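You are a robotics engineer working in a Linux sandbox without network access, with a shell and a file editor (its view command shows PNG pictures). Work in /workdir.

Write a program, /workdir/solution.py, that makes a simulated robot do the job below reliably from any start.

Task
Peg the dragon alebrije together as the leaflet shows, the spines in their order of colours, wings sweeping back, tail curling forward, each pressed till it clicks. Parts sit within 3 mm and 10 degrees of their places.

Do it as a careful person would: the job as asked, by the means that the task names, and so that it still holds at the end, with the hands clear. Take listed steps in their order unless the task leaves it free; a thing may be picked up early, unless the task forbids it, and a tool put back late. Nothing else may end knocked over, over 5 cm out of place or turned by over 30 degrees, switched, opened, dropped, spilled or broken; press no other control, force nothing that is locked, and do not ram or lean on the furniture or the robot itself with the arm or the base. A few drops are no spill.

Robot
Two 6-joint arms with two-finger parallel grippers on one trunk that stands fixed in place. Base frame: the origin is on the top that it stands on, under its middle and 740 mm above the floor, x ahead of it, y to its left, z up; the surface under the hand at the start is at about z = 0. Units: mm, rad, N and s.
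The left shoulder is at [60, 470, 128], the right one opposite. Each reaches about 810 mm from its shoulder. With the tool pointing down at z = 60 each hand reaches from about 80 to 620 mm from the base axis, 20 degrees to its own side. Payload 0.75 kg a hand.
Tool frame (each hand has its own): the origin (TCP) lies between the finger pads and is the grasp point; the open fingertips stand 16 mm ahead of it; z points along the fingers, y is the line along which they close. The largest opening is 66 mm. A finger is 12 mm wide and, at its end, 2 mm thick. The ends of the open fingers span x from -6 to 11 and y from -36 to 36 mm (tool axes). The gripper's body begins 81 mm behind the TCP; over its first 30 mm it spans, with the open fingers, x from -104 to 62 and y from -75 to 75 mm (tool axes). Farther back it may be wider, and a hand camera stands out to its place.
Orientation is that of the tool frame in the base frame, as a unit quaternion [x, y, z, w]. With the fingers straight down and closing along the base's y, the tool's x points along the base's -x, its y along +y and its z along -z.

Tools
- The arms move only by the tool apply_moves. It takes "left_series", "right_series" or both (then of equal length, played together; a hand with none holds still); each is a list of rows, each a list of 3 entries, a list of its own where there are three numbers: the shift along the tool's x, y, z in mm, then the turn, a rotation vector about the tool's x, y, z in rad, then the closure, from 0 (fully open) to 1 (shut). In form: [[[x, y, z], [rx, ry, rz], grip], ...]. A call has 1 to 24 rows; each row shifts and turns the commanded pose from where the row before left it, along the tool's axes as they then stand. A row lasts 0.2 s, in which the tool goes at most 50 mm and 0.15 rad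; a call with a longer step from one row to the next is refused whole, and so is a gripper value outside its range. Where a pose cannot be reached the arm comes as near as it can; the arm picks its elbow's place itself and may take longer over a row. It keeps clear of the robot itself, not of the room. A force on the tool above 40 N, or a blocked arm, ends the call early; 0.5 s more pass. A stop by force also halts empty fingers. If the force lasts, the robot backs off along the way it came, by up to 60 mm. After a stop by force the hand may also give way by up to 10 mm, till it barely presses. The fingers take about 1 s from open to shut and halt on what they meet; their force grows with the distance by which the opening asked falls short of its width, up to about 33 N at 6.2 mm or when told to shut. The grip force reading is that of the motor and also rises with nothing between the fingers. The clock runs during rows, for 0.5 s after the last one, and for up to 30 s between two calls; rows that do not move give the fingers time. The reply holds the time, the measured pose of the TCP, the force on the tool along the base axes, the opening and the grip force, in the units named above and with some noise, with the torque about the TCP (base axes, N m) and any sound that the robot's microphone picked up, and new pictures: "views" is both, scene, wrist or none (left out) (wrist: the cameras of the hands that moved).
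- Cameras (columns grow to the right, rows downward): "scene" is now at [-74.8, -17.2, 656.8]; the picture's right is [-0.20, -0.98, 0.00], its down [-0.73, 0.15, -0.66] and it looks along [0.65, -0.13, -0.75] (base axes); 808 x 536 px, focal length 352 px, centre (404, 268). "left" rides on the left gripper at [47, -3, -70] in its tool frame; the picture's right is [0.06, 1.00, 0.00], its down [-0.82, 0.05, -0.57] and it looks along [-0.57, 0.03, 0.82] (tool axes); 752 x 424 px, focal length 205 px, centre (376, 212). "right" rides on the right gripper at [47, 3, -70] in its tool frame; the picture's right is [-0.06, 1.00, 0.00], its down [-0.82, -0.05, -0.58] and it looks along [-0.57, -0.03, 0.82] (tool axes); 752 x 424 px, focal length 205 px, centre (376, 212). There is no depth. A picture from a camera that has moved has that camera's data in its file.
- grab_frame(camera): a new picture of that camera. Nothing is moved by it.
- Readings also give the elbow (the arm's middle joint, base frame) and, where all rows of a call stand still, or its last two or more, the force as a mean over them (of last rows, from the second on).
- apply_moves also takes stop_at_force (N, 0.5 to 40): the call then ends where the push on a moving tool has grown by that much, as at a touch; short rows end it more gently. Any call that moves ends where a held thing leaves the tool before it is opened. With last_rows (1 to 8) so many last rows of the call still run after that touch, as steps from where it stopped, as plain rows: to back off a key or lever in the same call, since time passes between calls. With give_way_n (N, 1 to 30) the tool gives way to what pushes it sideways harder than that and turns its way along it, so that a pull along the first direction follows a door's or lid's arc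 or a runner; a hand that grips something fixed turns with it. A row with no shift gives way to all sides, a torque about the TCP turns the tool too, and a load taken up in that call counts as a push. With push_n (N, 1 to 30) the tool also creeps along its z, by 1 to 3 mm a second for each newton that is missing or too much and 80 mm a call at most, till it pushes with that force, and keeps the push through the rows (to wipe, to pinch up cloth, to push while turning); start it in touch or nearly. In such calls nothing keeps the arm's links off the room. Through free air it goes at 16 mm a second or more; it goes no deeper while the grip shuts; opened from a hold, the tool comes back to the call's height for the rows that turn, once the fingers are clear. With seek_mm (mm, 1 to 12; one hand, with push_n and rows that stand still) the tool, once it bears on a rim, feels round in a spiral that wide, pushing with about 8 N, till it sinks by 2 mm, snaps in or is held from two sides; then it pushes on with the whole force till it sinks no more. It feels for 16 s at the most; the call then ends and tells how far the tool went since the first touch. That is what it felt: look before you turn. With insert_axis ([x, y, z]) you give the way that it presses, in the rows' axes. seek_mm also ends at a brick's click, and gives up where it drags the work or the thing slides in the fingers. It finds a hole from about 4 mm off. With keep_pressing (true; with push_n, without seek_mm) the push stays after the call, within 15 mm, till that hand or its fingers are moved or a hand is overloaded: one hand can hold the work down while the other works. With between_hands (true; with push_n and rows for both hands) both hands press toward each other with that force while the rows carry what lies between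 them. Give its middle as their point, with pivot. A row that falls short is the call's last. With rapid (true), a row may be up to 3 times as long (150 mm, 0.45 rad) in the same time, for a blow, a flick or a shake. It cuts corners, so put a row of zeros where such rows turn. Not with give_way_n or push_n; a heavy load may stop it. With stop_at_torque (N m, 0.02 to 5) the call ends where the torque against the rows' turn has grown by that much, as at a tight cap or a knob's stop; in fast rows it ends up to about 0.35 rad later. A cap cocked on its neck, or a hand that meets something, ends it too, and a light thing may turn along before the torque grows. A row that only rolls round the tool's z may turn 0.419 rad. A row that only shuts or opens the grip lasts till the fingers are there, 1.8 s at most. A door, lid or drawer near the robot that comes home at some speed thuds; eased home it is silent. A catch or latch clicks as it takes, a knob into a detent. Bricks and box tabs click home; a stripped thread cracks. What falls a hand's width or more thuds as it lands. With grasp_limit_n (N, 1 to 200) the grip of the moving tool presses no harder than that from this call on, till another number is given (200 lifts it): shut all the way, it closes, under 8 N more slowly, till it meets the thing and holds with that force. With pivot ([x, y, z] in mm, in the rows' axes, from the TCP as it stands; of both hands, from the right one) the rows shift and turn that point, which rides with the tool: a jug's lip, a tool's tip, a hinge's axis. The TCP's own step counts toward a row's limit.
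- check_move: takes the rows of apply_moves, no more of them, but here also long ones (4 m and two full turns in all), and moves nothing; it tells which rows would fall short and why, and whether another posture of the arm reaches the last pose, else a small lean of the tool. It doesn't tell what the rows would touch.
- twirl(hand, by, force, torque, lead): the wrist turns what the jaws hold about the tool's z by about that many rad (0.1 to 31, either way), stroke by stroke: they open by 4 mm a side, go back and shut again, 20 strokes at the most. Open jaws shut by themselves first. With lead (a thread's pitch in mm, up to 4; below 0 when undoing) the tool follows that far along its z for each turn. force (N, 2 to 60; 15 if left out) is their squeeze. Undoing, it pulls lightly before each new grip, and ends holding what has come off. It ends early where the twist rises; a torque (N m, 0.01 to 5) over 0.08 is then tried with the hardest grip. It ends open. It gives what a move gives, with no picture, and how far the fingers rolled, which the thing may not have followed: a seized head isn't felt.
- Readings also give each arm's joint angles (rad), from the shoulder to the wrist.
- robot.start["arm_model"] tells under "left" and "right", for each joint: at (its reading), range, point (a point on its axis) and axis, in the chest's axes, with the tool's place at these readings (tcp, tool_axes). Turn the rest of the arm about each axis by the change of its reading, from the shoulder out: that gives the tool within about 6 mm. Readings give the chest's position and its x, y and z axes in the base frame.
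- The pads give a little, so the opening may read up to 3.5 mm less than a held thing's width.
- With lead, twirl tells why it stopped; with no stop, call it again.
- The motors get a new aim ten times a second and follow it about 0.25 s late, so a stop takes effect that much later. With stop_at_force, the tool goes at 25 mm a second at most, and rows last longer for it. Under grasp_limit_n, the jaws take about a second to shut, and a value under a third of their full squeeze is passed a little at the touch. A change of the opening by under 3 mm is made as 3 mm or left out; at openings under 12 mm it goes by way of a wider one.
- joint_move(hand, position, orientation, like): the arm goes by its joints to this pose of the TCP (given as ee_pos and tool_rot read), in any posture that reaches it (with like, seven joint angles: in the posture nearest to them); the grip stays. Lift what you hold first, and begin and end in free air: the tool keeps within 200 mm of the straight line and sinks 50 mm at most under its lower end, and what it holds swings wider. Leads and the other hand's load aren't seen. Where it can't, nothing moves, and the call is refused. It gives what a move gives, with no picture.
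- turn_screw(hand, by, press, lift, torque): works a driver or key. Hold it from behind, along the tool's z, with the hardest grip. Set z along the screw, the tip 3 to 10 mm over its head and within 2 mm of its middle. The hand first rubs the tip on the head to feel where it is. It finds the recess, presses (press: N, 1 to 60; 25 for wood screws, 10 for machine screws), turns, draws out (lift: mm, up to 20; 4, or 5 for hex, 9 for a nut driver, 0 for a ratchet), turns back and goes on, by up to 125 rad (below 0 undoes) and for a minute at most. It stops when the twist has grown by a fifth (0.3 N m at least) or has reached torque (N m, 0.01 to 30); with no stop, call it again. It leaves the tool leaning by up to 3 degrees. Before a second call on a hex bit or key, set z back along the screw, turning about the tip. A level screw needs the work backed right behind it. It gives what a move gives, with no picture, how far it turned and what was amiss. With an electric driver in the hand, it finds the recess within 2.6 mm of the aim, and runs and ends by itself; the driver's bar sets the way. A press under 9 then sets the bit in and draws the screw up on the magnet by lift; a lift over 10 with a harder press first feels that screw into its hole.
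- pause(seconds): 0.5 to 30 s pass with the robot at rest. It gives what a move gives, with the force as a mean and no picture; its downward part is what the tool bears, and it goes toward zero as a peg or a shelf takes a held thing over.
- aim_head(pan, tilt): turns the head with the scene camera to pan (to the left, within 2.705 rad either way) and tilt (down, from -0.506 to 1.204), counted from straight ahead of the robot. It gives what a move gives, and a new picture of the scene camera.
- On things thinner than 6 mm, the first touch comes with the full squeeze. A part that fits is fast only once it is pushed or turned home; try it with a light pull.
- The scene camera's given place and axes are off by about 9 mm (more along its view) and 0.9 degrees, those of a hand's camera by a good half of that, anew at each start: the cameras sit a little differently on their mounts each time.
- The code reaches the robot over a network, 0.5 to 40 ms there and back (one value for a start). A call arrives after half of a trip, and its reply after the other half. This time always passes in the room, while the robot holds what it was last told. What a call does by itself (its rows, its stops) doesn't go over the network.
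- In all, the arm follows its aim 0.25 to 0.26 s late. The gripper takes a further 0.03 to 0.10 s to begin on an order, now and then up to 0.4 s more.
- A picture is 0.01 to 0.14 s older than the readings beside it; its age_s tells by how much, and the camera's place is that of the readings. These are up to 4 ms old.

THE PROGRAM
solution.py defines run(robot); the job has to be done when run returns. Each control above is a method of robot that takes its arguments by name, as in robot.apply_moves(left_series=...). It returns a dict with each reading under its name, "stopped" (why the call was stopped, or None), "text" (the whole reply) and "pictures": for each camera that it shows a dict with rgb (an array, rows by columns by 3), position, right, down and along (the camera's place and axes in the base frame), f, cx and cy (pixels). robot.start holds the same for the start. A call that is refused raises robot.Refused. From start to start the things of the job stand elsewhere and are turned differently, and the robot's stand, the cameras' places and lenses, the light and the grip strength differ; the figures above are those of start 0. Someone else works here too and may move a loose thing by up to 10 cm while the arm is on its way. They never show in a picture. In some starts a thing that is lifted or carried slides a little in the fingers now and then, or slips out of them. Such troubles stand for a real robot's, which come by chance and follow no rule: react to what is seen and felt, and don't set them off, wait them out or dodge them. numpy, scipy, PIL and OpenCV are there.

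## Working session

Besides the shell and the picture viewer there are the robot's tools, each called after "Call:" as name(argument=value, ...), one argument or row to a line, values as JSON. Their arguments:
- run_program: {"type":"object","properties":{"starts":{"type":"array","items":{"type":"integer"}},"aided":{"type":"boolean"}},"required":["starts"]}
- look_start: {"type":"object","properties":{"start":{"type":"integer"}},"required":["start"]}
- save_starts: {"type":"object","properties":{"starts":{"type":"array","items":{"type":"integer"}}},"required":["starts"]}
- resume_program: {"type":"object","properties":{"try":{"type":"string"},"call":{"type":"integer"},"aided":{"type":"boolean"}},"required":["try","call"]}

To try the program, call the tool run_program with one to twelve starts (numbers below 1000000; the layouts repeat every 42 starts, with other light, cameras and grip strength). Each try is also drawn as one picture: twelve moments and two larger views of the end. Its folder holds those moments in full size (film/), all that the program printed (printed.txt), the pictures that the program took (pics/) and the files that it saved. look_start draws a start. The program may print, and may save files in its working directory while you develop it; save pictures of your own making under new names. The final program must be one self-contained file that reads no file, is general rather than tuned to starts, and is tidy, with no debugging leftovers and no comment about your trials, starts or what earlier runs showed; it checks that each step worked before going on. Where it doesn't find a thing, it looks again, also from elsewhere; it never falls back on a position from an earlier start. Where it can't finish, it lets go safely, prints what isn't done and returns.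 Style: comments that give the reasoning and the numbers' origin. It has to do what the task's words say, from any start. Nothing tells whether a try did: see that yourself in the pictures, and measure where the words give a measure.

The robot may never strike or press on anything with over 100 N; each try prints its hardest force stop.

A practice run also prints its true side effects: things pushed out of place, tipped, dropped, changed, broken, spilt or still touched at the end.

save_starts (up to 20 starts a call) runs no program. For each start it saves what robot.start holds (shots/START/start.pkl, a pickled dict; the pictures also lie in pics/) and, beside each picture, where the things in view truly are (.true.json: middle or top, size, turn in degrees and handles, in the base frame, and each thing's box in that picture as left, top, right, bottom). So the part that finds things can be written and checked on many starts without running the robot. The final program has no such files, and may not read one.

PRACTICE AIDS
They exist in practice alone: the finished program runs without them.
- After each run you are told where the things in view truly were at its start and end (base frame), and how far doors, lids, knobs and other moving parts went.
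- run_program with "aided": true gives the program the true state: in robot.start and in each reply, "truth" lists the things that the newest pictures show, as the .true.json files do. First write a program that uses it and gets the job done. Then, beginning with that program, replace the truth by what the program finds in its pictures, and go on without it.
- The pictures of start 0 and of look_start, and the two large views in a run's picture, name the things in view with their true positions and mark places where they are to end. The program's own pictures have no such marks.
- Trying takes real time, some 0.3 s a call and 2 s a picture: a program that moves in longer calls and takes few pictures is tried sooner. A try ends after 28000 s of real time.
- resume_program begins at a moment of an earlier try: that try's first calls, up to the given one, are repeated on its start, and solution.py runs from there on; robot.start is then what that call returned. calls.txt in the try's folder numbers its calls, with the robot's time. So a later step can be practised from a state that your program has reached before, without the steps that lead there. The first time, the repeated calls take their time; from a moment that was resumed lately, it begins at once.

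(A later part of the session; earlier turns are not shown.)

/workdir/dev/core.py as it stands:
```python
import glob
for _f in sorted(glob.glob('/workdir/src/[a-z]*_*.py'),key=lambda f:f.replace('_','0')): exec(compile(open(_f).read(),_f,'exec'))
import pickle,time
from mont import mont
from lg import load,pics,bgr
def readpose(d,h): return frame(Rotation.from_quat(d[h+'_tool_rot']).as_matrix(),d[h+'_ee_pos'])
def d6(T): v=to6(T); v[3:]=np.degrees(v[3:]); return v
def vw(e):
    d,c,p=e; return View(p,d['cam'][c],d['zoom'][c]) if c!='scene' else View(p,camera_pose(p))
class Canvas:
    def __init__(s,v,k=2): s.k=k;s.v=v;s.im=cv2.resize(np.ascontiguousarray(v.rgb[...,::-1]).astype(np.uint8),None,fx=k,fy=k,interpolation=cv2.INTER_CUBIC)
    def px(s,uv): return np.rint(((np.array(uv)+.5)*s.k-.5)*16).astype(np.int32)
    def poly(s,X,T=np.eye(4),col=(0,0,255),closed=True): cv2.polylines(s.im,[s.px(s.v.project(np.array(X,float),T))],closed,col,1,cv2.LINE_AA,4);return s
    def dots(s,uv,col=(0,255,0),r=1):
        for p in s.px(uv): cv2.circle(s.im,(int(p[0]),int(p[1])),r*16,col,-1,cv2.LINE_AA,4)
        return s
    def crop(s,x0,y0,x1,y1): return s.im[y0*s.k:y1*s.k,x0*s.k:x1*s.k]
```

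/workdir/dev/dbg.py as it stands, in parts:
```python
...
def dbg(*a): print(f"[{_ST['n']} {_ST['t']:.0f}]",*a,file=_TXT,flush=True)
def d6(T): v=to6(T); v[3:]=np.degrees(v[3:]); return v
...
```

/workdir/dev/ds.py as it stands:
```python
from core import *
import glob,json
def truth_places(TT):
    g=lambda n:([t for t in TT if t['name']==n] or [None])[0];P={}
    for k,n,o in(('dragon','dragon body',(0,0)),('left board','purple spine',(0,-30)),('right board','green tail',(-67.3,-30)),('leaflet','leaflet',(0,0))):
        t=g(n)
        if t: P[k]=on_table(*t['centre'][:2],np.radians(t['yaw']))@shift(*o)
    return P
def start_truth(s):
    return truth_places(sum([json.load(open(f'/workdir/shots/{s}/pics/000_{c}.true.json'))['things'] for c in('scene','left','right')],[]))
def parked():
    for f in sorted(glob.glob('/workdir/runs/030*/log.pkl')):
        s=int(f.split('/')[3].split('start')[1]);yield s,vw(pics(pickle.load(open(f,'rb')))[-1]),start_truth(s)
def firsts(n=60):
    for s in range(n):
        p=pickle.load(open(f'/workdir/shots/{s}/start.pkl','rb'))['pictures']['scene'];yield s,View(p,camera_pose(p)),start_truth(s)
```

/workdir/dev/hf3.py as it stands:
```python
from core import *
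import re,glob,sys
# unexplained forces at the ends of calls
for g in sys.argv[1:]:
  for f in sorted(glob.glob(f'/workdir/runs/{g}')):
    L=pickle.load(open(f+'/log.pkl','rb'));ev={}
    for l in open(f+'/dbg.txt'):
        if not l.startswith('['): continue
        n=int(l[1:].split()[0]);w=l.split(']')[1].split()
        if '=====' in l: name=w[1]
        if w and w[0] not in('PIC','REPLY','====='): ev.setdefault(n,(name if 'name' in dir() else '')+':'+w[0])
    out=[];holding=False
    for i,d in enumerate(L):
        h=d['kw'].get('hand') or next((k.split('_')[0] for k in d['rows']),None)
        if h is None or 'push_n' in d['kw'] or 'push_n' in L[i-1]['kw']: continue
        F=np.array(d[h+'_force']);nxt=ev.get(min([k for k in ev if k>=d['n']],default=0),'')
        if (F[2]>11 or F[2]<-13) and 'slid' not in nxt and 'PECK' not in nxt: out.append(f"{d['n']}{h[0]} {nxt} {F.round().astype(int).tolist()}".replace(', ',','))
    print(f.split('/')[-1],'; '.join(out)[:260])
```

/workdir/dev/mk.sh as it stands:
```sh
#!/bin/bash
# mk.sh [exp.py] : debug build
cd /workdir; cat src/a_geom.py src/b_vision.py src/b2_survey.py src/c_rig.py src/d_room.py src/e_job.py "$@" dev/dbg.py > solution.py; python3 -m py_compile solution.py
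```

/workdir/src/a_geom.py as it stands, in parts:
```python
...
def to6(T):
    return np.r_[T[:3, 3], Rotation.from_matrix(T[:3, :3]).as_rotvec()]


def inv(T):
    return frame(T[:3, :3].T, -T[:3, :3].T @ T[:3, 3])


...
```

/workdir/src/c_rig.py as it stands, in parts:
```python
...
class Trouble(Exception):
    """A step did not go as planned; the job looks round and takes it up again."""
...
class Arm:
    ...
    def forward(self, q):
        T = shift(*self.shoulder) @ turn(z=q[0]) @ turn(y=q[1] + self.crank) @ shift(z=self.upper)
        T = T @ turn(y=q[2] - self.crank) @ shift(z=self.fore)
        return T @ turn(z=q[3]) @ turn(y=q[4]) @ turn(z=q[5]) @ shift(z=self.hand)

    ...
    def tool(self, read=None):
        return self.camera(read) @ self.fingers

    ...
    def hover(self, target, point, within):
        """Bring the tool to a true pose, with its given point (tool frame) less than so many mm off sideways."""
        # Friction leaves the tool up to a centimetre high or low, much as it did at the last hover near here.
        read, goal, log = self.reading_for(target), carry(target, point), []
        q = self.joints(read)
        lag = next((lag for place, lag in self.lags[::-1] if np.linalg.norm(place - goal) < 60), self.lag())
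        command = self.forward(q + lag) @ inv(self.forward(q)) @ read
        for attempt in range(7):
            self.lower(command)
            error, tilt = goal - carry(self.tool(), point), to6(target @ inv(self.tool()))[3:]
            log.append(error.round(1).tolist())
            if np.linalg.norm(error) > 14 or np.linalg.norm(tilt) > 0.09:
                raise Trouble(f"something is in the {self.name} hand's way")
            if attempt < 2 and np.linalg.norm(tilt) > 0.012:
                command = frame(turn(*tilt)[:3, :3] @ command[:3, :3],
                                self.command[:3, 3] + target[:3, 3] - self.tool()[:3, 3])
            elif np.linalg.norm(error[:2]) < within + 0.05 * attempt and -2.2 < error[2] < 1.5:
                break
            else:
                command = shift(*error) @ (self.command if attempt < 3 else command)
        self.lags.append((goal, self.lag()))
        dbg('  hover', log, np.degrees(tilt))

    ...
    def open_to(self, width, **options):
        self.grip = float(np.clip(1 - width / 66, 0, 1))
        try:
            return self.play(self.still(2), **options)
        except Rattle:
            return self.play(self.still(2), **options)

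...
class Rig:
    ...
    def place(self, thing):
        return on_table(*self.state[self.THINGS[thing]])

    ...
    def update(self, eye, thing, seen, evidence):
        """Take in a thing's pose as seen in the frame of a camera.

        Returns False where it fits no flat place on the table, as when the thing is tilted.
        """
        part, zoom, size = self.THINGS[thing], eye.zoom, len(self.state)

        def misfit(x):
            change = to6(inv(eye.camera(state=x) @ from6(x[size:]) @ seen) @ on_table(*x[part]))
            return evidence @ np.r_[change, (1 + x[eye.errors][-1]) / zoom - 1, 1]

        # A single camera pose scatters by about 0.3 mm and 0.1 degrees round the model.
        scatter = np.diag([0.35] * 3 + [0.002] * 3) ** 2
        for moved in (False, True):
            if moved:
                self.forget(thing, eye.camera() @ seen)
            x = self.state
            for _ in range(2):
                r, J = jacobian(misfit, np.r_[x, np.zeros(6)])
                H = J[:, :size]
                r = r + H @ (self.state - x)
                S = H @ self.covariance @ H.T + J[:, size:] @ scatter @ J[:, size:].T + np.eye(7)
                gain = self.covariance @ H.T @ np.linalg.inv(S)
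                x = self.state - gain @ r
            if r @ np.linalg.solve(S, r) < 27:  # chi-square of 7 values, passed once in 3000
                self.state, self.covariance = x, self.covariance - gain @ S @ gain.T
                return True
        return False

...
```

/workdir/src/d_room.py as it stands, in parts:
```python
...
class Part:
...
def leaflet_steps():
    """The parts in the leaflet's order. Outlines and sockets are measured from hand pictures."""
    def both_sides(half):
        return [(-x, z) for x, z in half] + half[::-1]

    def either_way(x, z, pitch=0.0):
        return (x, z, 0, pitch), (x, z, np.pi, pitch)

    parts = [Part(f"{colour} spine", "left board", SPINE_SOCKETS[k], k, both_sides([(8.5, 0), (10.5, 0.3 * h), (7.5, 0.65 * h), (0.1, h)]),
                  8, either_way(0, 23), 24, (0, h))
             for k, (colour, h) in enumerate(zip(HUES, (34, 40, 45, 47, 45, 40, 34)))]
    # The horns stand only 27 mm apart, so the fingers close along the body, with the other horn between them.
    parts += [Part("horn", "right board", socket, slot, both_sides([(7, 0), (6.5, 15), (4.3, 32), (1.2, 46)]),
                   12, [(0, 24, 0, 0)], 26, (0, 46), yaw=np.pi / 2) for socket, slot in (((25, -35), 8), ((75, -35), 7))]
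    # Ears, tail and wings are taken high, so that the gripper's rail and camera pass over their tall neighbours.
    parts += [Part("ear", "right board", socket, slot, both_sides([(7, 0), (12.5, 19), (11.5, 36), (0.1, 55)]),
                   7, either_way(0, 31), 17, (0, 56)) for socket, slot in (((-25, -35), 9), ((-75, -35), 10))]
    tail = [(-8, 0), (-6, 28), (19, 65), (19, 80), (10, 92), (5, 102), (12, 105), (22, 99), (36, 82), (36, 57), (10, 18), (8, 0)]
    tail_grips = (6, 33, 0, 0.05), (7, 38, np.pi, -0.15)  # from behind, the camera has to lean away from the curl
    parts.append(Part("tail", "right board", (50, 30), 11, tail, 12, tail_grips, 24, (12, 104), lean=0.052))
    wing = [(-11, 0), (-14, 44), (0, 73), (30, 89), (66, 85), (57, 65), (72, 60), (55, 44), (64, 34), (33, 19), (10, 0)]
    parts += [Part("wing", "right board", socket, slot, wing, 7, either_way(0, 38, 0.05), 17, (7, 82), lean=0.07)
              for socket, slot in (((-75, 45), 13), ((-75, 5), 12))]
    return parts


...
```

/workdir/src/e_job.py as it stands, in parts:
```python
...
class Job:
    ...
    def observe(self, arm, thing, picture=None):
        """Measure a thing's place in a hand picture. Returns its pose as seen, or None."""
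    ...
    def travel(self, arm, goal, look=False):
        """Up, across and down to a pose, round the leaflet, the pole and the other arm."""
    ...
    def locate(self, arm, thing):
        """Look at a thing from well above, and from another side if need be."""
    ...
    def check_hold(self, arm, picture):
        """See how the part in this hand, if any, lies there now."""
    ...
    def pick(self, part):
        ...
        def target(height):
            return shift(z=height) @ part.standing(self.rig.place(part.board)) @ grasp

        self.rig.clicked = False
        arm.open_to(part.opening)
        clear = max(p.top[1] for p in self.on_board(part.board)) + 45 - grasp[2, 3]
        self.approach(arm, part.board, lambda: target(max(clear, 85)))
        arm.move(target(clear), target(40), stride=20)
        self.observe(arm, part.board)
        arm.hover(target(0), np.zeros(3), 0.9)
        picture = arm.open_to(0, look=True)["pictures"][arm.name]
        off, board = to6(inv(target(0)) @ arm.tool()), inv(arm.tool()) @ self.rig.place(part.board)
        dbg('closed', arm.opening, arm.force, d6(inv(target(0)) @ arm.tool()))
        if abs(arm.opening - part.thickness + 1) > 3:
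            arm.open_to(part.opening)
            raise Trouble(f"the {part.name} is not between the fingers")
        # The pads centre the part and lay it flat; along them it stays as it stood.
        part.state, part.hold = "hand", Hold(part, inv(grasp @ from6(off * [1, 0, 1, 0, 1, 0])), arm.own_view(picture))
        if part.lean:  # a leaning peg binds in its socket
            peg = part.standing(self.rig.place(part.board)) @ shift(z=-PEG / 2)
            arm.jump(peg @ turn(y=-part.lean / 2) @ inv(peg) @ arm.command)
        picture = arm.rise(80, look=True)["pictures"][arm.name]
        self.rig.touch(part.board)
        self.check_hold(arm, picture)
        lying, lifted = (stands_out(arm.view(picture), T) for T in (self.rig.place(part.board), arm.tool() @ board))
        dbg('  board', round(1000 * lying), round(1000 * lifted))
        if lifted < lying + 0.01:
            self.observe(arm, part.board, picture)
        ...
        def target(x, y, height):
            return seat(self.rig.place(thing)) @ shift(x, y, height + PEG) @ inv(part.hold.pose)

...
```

```bash
cd /workdir; python - <<'E'
p='src/c_rig.py';s=open(p).read()
s=s.replace("""        command = self.forward(q + lag) @ inv(self.forward(q)) @ read
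        for attempt in range(7):""","""        command, touches = self.forward(q + lag) @ inv(self.forward(q)) @ read, 0
        for attempt in range(7):""")
s=s.replace("""            if np.linalg.norm(error) > 14 or np.linalg.norm(tilt) > 0.09:""","""            touches += self.force[2] > 13  # friction alone reads about 5 N
            if np.linalg.norm(error) > 14 or np.linalg.norm(tilt) > 0.09 or touches > 2:""")
open(p,'w').write(s)
p='src/d_room.py';s=open(p).read()
s=s.replace("7, either_way(0, 31), 17, (0, 56))","7, either_way(0, 40), 15, (0, 56))")
s=s.replace("tail_grips = (6, 33, 0, 0.05), (7, 38, np.pi, -0.15)","tail_grips = (7, 38, 0, 0.05), (7, 38, np.pi, -0.15)")
s=s.replace("so that the gripper's rail and camera pass over their tall neighbours.","so that the fingers' wide roots, the palm and the camera stay over all tips.")
open(p,'w').write(s)
p='src/e_job.py';s=open(p).read()
s=s.replace("""        for _ in range(2):
            picture = self.travel(arm, goal(), look=True)
            self.check_hold(arm, picture)
            if self.observe(arm, thing, picture) is None:
                self.locate(arm, thing)
            elif np.linalg.norm((goal() - arm.tool())[:2, 3]) < 25:
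                return
        raise Trouble(f"the {thing} does not show from where the hand has to work")
""","""        located = False
        for _ in range(3):
            picture = self.travel(arm, goal(), look=True)
            self.check_hold(arm, picture)
            if self.observe(arm, thing, picture) is None and not located:
                self.locate(arm, thing)  # if it does not show from the work pose, this look has to do
                located = True
            elif np.linalg.norm((goal() - arm.tool())[:2, 3]) < 25:
                return
        raise Trouble(f"the {arm.name} hand does not get over the {thing}")
""")
s=s.replace("""        picture = arm.open_to(0, look=True)["pictures"][arm.name]
        off, board = to6(inv(target(0)) @ arm.tool()), inv(arm.tool()) @ self.rig.place(part.board)
        dbg('closed', arm.opening, arm.force, d6(inv(target(0)) @ arm.tool()))
        if abs(arm.opening - part.thickness + 1) > 3:
            arm.open_to(part.opening)
            raise Trouble(f"the {part.name} is not between the fingers")
""","""        try:
            picture = arm.open_to(0, look=True)["pictures"][arm.name]
            dbg('closed', arm.opening, arm.force, d6(inv(target(0)) @ arm.tool()))
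            if abs(arm.opening - part.thickness + 1) > 3:
                raise Trouble(f"the {part.name} is not between the fingers")
        except Trouble:
            arm.open_to(part.opening)
            raise
        off, board = to6(inv(target(0)) @ arm.tool()), inv(arm.tool()) @ self.rig.place(part.board)
""")
open(p,'w').write(s)
E
n=$(grep -n "TROUBLE" runs/041_start19/dbg.txt | head -1 | cut -d: -f1); sed -n "$((n-38)),$((n+22))p" runs/041_start19/dbg.txt | grep -v "PIC\|travel\|rough" | cut -c1-170; echo; n=$(grep -n "TROUBLE" runs/041_start26/dbg.txt | head -1 | cut -d: -f1); sed -n "$((n-28)),$((n+26))p" runs/041_start26/dbg.txt | grep -v "PIC\|travel\|rough" | cut -c1-170
```

```text
[281 420]   hover [[-2.6, 0.2, -0.4], [0.6, -0.7, -0.9], [-0.0, 0.9, 0.9], [-0.2, -0.3, -3.3], [-0.5, -0.2, -0.9]] [-0.35 -0.01  0.15]
[284 423] PECK horn (0, 0) 3 [-4.86  3.94  2.    4.64  2.7   6.84  2.5 ]
[285 424]   press 8 4.1 [2.56 9.8  7.6 ] 10.8
[286 426]   press 12 4.3 [ 1.49  5.5  13.69] 10.8
[293 433] right dragon innov [-0.33 -0.03 -0.03  0.15  0.1   0.47] True -> [271.29  45.39  24.3 ]
[297 437]   hover [[-0.7, -0.2, 3.8], [0.5, -0.5, -1.2]] [ 0.28  0.05 -0.06]
[298 438] cone 7.5 [ 2.82 11.33  0.45]
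[299 440]   press 8 0.4 [ 2.99 11.87  7.5 ] 7.5
[300 442]   press 13 0.5 [ 2.01  7.4  14.06] 7.5
[301 443] REPLY None ['heard: snap']
[301 443]   press 18 1.6 [ 1.2   2.86 18.67] 7.5
[306 448] ===== horn board
[306 448] room horn 28
[308 454] right right board innov [ 0.36  0.1  -0.09 -0.04 -0.05 -0.04] True -> [ 268.16 -359.22  -96.25]
[310 457] right right board innov [-0.03  0.13  0.1  -0.08 -0.02  0.04] True -> [ 268.25 -359.27  -96.22]
[312 459]   hover [[-0.5, 0.4, 0.2]] [0.18 0.19 0.44]
[313 460] closed 10.8 [ 0.8  -0.46  4.37] [-0.24  0.7   0.7  -0.19 -0.16  0.43]
[316 463]   held 0.99 [0. 0.] [0. 0. 0.] 10.8
[316 463]   board 42 0
[316 463] right right board innov [-0.23  0.5   0.13  0.05 -0.02  0.11] True -> [ 268.65 -359.1   -96.11]
[318 469]   held 0.96 [0. 0.] [0. 0. 0.] 10.8
[318 469] right dragon innov [-0.39 -1.97  1.42  0.04  0.79  0.72] False -> [271.81  43.51  25.03]
[319 472] right dragon innov [ 0.58  0.14  1.39 -0.04  0.62 -0.12] False -> [272.27  43.88  24.92]
[320 474] right dragon innov [-0.11 -0.05  1.4  -0.03  0.62 -0.1 ] False -> [272.19  43.79  24.82]
[321 477] right dragon innov [-0.62  0.02  1.86  0.05  0.93  0.09] False -> [271.61  43.55  24.91]
[321 477] TROUBLE the dragon is not where it was
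[321 477] ===== horn hand
[329 493] survey dragon [17.88  0.52  0.    0.    0.    0.  ]
[330 498] left dragon innov [-18.92  -0.83  -0.28  -0.04   0.02   0.23] True -> [270.83  42.89  25.14]
[331 502] survey left board [19.01  7.4   0.    0.    0.   -0.  ]
[332 505] left left board innov [-18.63  -7.44  -0.23   0.11  -0.07   0.05] True -> [358.77 381.98 -99.87]
[333 508] survey right board [ 0.01 -0.    0.    0.    0.   -0.  ]
[333 508] room horn 27
[336 515] left dragon innov [ 0.5   0.5  -0.38  0.01 -0.09 -0.07] True -> [270.8   43.12  25.12]

[49 128]   hover [[2.7, -2.5, 3.4], [-0.5, -0.3, 0.0]] [-0.19 -0.19  0.37]
[50 129] closed 6.8 [ 1.66 -0.15  3.91] [ 0.57  0.29  1.56 -0.02  0.22 -0.05]
[53 132]   held 0.99 [0. 0.] [-0.  0.  0.] 6.8
[53 132]   board 40 6
[53 132] left left board innov [ 0.4   1.14  0.01 -0.01  0.07 -0.76] True -> [251.84 346.4  -78.23]
[54 137]   held 0.96 [0. 0.] [-0.  0.  0.] 6.8
[54 137] left dragon innov [ 0.22 -0.33 -0.08  0.12  0.42  0.01] True -> [ 300.95   55.59 -131.77]
[56 140]   held 0.95 [0. 0.] [-0.  0.  0.] 6.8
[56 140] left dragon innov [-1.01 -0.01  0.31 -0.05  0.41  0.08] True -> [ 300.92   55.58 -131.77]
[62 145]   hover [[2.1, 2.3, -2.3], [-0.7, 0.2, -1.1], [0.0, 0.5, -0.7]] [0.23 0.33 0.25]
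[67 149] PECK red spine (0, 0) 2 [-4.73  0.7   1.5   2.81  2.3   3.33  3.4   4.92  2.7   6.54  2.8 ]
[68 150]   press 8 5.3 [ 0.75 -1.48  9.15] 6.8
[69 152]   press 13 5.3 [-0.26 -0.44 15.9 ] 7.0
[70 154]   press 18 5.4 [-1.6   1.89 19.2 ] 7.0
[71 156]   press 24 8.1 [-3.32  4.07 23.61] 7.0
[78 162] left dragon innov [-0.71  0.17 -0.22 -0.01  0.26  0.15] True -> [ 300.91   55.39 -131.62]
[81 166]   hover [[-0.5, -0.4, -0.1]] [ 0.07 -0.07  0.16]
[82 168]   press 8 5.5 [ 4.28 -6.87  7.22] 0.0
[83 170]   press 14 5.9 [ 3.05 -5.06 14.41] 0.0
[84 171]   press 20 6.2 [ 0.65 -1.01 21.25] 0.0
[85 173]   press 25 6.4 [ 0.1  -0.37 27.45] 0.0
[86 175]   press 30 6.6 [-0.71  0.04 32.68] 0.0
[90 178] TROUBLE the red spine has not clicked
[90 178] ===== red spine slot
[92 184] survey dragon [11.29 -0.67  0.    0.    0.    0.  ]
[92 184] survey left board [-3.1   4.73  0.    0.    0.   -3.44]
[92 184] survey right board [-1.21 -3.81  0.    0.    0.    0.  ]
[94 192] left dragon innov [-0.85 -0.22 -0.19 -0.04  0.27  0.03] True -> [ 300.79   55.49 -131.6 ]
[101 198]   hover [[1.3, -0.1, 2.9], [1.0, 0.4, -0.2], [-0.7, 0.3, -1.8]] [-0.17 -0.08 -0.11]
[102 200]   press 8 7.5 [ 4.68 -7.59  6.23] 0.0
[103 202]   press 14 7.7 [ 3.   -4.81 14.7 ] 0.0
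[104 204]   press 20 7.9 [ 0.4  -1.18 20.96] 0.0
[105 205]   press 25 8.1 [-0.19 -0.25 27.52] 0.0
[106 207] REPLY None ['heard: snap']
[106 207]   press 30 21.8 [ 1.48 -2.53 25.32] 0.0
[110 210] ===== orange spine board
[110 210] room orange spine 36
[112 216] left left board innov [ 0.1  -0.42 -0.47  0.07 -0.11  0.01] True -> [250.89 346.59 -78.2 ]
[114 218] left left board innov [-0.27  0.   -0.27 -0.02 -0.11 -0.08] True -> [250.99 346.75 -78.23]
```

```bash
cd /workdir/dev; cat ck.py; python ck.py 037 038 041 2>&1 | cut -c1-200 | tail -30
```

```text
import sys,glob,re
for g in sys.argv[1:]:
  for f in sorted(glob.glob(f'/workdir/runs/{g}*/dbg.txt')):
    out=[];cur=None;snap=False;top=False;last=0
    for l in open(f):
        if '=====' in l: cur=l.split('=====')[1].split()[0][:2];top=False;last=0
        if 'heard: snap' in l: snap=True
        m=re.search(r'press (\d+) (\S+) \[\s*(\S+)\s+(\S+)\s+(\S+)\s*\]',l)
        if m:
            F=int(m[1])
            if F<last or (last and F==8): top=True
            last=F
            if snap: out.append(f"{cur}{F}{'T' if top else ''}");snap=False
    print(f.split('/')[-2],' '.join(out))
037_start16 re24 or24 ye13 gr24 bl13 pu24 pi18 ho20T
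037_start27 re18 or8 ye8 gr30 bl24 pu18 pi30 ho20T ho20T ea24 ea18
037_start30 re13 or24 ye30 gr24 bl24 pu24 pi30 ho8 ho20T ea24 ea18 ta18 wi18 wi24
037_start37 re24 or24 ye24 gr24 bl8 pu8 pi8 ho14T ho14T ea24 ea30 ta13 wi24 wi24
037_start8 re18 or24 ye24 gr24 bl24 pu24 pi18 ho14T ho14T ea18 ea8 ta18 wi18 wi18
038_start10 re24 or13 ye8 gr18 bl24 pu24 pi24 ho14T ho12 ea18 ea18 ta24 wi18 wi8
038_start11 re13 or20T ye18 gr20T bl18 pu20 pi24 ho8 ho20T ea24 ea13 ta13 wi8 wi24
038_start12 re24 or24 ye24 gr18 bl24 pu24 pi8 ho14T ho20T ea18 ea18 ta24 wi8 wi24
038_start14 re18 or25T ye18 gr13 bl18 pu20T pi18 ho20 ho20T ea24 ea20T ta18 wi8 wi18
038_start16 re24 or24 ye8 gr30 bl8 pu24 pi18 ho20T ho20T ea18 ea13 ta24 wi8 wi8
038_start27 re24 or13 ye8 gr30 bl24 pu24 pi30 ho20T ho20T ea24 ea18 ta8 wi24 wi18
038_start7 re18 or18 ye24 gr8 bl13 pu24 pi24 ho14T ho14T ea24 ea13 ta8 wi8 wi24
038_start9 re18 or30 ye18 gr24 pu8 pu24 pi8 ho20T ho8 ea18 ea8
041_start15 re24 or18 ye8 gr8 bl24 pu24 pi18 ho18T ho8 ea8 ea8 ta18 wi24 wi24
041_start17 re18 or24 ye13 bl8 bl30T pu24 pi13 ho24T ho12 ea13 ea24 ta24 wi24 wi24
041_start18 re13 or24 ye18 gr18 bl18 pu20T pi30 ho13T ho24T ea18 ea8 ta8 wi8 wi8
041_start19 re8 or24 ye8 gr18 bl8 pu24 pi24 ho18T ho18T ea24 ea18 ta30 wi13 wi8
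041_start20 re18 or13 ye18 gr24 bl18 pu30T pi24 ho13T ho18T ea8 ea8 ta13 wi8 wi18
041_start21 re8 or13 ye24 gr20T bl24 pu18 pi18 ho8 ho8 ea8 ea24 ta13 wi8 wi24
041_start22 re13 or24 ye13 gr13 bl24 pu24 pi20T ho12 ho18T ea24 ea24 ta18 wi24 wi18
041_start23 re18 or30T ye18 gr18 bl13 pu24 pi13 ho18T ho18T ea13 ea24 ta13 wi8 wi8
041_start24 re24 or13 ye8 gr24 bl24 pu8 pi24 ho18T ho13T ea18 ea18
041_start25 re24 or24 ye8 gr8 bl18 pu8 pi24 ho18T ho18T ea24 ea24 ta8 wi18 wi24
041_start26 re30 or8 ye20T gr24 bl25T pu24 pi30 ho13T ho18T ea18 ea24 ta13 wi8 wi24
041_start9 re18 ye8 ye13 gr24 bl25T pu18 pi13 ho18T ho8 ea18 ea13 ta13 wi8 wi24
```

```bash
cd /workdir; cat dev/pl.sh; sed -n 1,60p dev/pl1.py
```

```text
cd /workdir/dev;(OMP_NUM_THREADS=1 timeout 560 python3 pl1.py 'range(0,42,2)' > ../tmp/a.txt 2>&1 &  OMP_NUM_THREADS=1 timeout 560 python3 pl1.py 'range(1,42,2)' > ../tmp/b.txt 2>&1; wait); cat ../tmp/a.txt ../tmp/b.txt | head -c 5500
from ds import *
import ds,core,sys
core.dbg=lambda *a:None
R=np.random.RandomState(int(time.time())%1000)
class Fake:
    Refused=KeyError
    def __init__(s,k): s.start=pickle.load(open(f'/workdir/shots/{k}/start.pkl','rb'))
def setup(s):
    r=Fake(s);j=Job(r);P=start_truth(s)
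    for k in Rig.THINGS: j.rig.forget(k,P[k])
    p=r.start['pictures']['scene'];v=View(p,camera_pose(p))
    j.leaflet=P['leaflet']@shift(0,-97) if 'leaflet' in P else search(v,leaflet_template(Cues(v)),on_table(450,0,-np.pi/2),280,1.0)[1]
    return j
def dry(j):
    fm=lambda D:f'({D[0,3]:.0f},{D[1,3]:.0f},{np.degrees(yaw_of(D)):.0f})'
    o=[fm(j.rig.place('dragon'))]
    def slide(arm,grasp,poses): j.rig.forget('dragon',poses[-1]@on_table(np.sign(grasp[0,3])*-4+4*R.randn(),4*R.randn(),0.035*R.randn()));o.append(f"{arm.name[0]}{'R' if grasp is RUMP else 'S'}{len(poses)}")
    j.slide=slide
    for i,p in enumerate(j.parts):
        if i in(0,7,11): o.append('|');rooms=[]
        try: j.make_room(p)
        except Trouble as t: o.append(f'FAIL{i}')
        g=j.best_grasp(p,j.rig.place('dragon'))
        fixed=clearance(j.arm_for(p),p.standing(j.rig.place(p.board))@g[1],j.tall_balls())
        if fixed<15: o.append(f'tight{i}:{fixed:.0f}')
        rooms.append(g[0]);p.state='home'
        if i in(6,10,13): o.append(f'r{min(rooms):.0f}')
    return ' '.join(o)
if __name__=='__main__':
  for s in eval(sys.argv[1]):
    t0=time.time();print(s,dry(setup(s)),f'{time.time()-t0:.0f}s',flush=True)
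```

```bash
cd /workdir; bash dev/pl.sh | awk '{printf "%s; ", $0} END{print ""}' | sed 's/([^)]*)//g' | cut -c1-2600; bash dev/mk.sh; python -c "import ast;ast.parse(open('solution.py').read())"
```

```text
0  | rS8 r28 | r30 | lR10 r52 4s; 2  | rR7 rS12 r35 | r30 | lR8 r36 5s; 4  | r63 | rS2 lR9 lR6 r18 | r51 6s; 6  | r22 | r22 | lR9 r66 2s; 8  | rR9 rS6 r32 | r30 | lR5 r64 6s; 10  | rS9 r23 | r30 | lR8 r54 4s; 12  | r40 | r16 | lR7 r25 2s; 14  | rS10 r27 | r15 | r26 3s; 16  | r41 | lR3 lS7 rR3 r28 | r23 7s; 18  | r78 | lR9 lR7 r23 | r46 4s; 20  | rR9 rS5 r23 | r21 | rR2 r48 6s; 22  | rR3 r28 | lS9 lS5 rS2 lR1 r27 | r31 10s; 24  | rS6 r23 | r22 | lR5 r68 4s; 26  | rR4 r39 | lS9 rR4 r23 | r16 7s; 28  | rS5 r57 | r21 | lR4 r38 5s; 30  | rR6 r34 | lS4 rR10 lR6 lS7 lR10 r26 | r50 11s; 32  | rR5 r58 | lS8 rS3 r28 | r28 8s; 34  | r49 | lS9 rR5 r16 | r17 5s; 36  | rR6 rS2 r45 | r30 | lR9 r60 7s; 38  | r41 | lS9 lR8 r30 | r47 5s; 40  | r72 | rS3 r30 | lR9 lR7 r31 6s; 1  | rR8 lS6 r38 | r30 | lR12 r56 6s; 3  | r29 | rR2 lS2 rR4 rS2 r27 | r30 8s; 5  | rS3 r60 | r11 | lR7 r34 4s; 7  | rS3 r51 | r29 | lR12 r72 4s; 9  | rS2 r47 | r30 | lR7 r56 4s; 11  | r84 | lR9 lR9 lR4 r30 | r52 6s; 13  | r39 | lS6 rS4 lR2 r28 | r19 7s; 15  | rS3 r24 | r30 | lR6 r44 3s; 17  | r35 | lS6 rS1 r27 | r19 5s; 19  | r36 | lR10 r30 | r39 2s; 21  | r34 | lS9 lS4 rS1 rR4 r21 | r31 10s; 23  | rS2 r35 | r30 | lR7 r73 5s; 25  | r43 | rS7 lR1 r30 | lR6 r23 7s; 27  | rR6 r30 | lS10 rR6 r26 | r16 7s; 29  | r33 | r30 | lR3 r29 2s; 31  | rS8 r44 | r30 | lR8 r56 4s; 33  | r46 | r11 | lR5 r26 2s; 35  | rR2 lS6 r32 | r15 | lR9 lR7 r50 7s; 37  | lS4 rR9 rR7 r37 | r23 | rR2 r51 8s; 39  | rR8 rS5 r45 | r17 | lR4 r33 6s; 41  | lS2 rR9 rR6 r34 | r27 | rR2 r25 8s; 
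```

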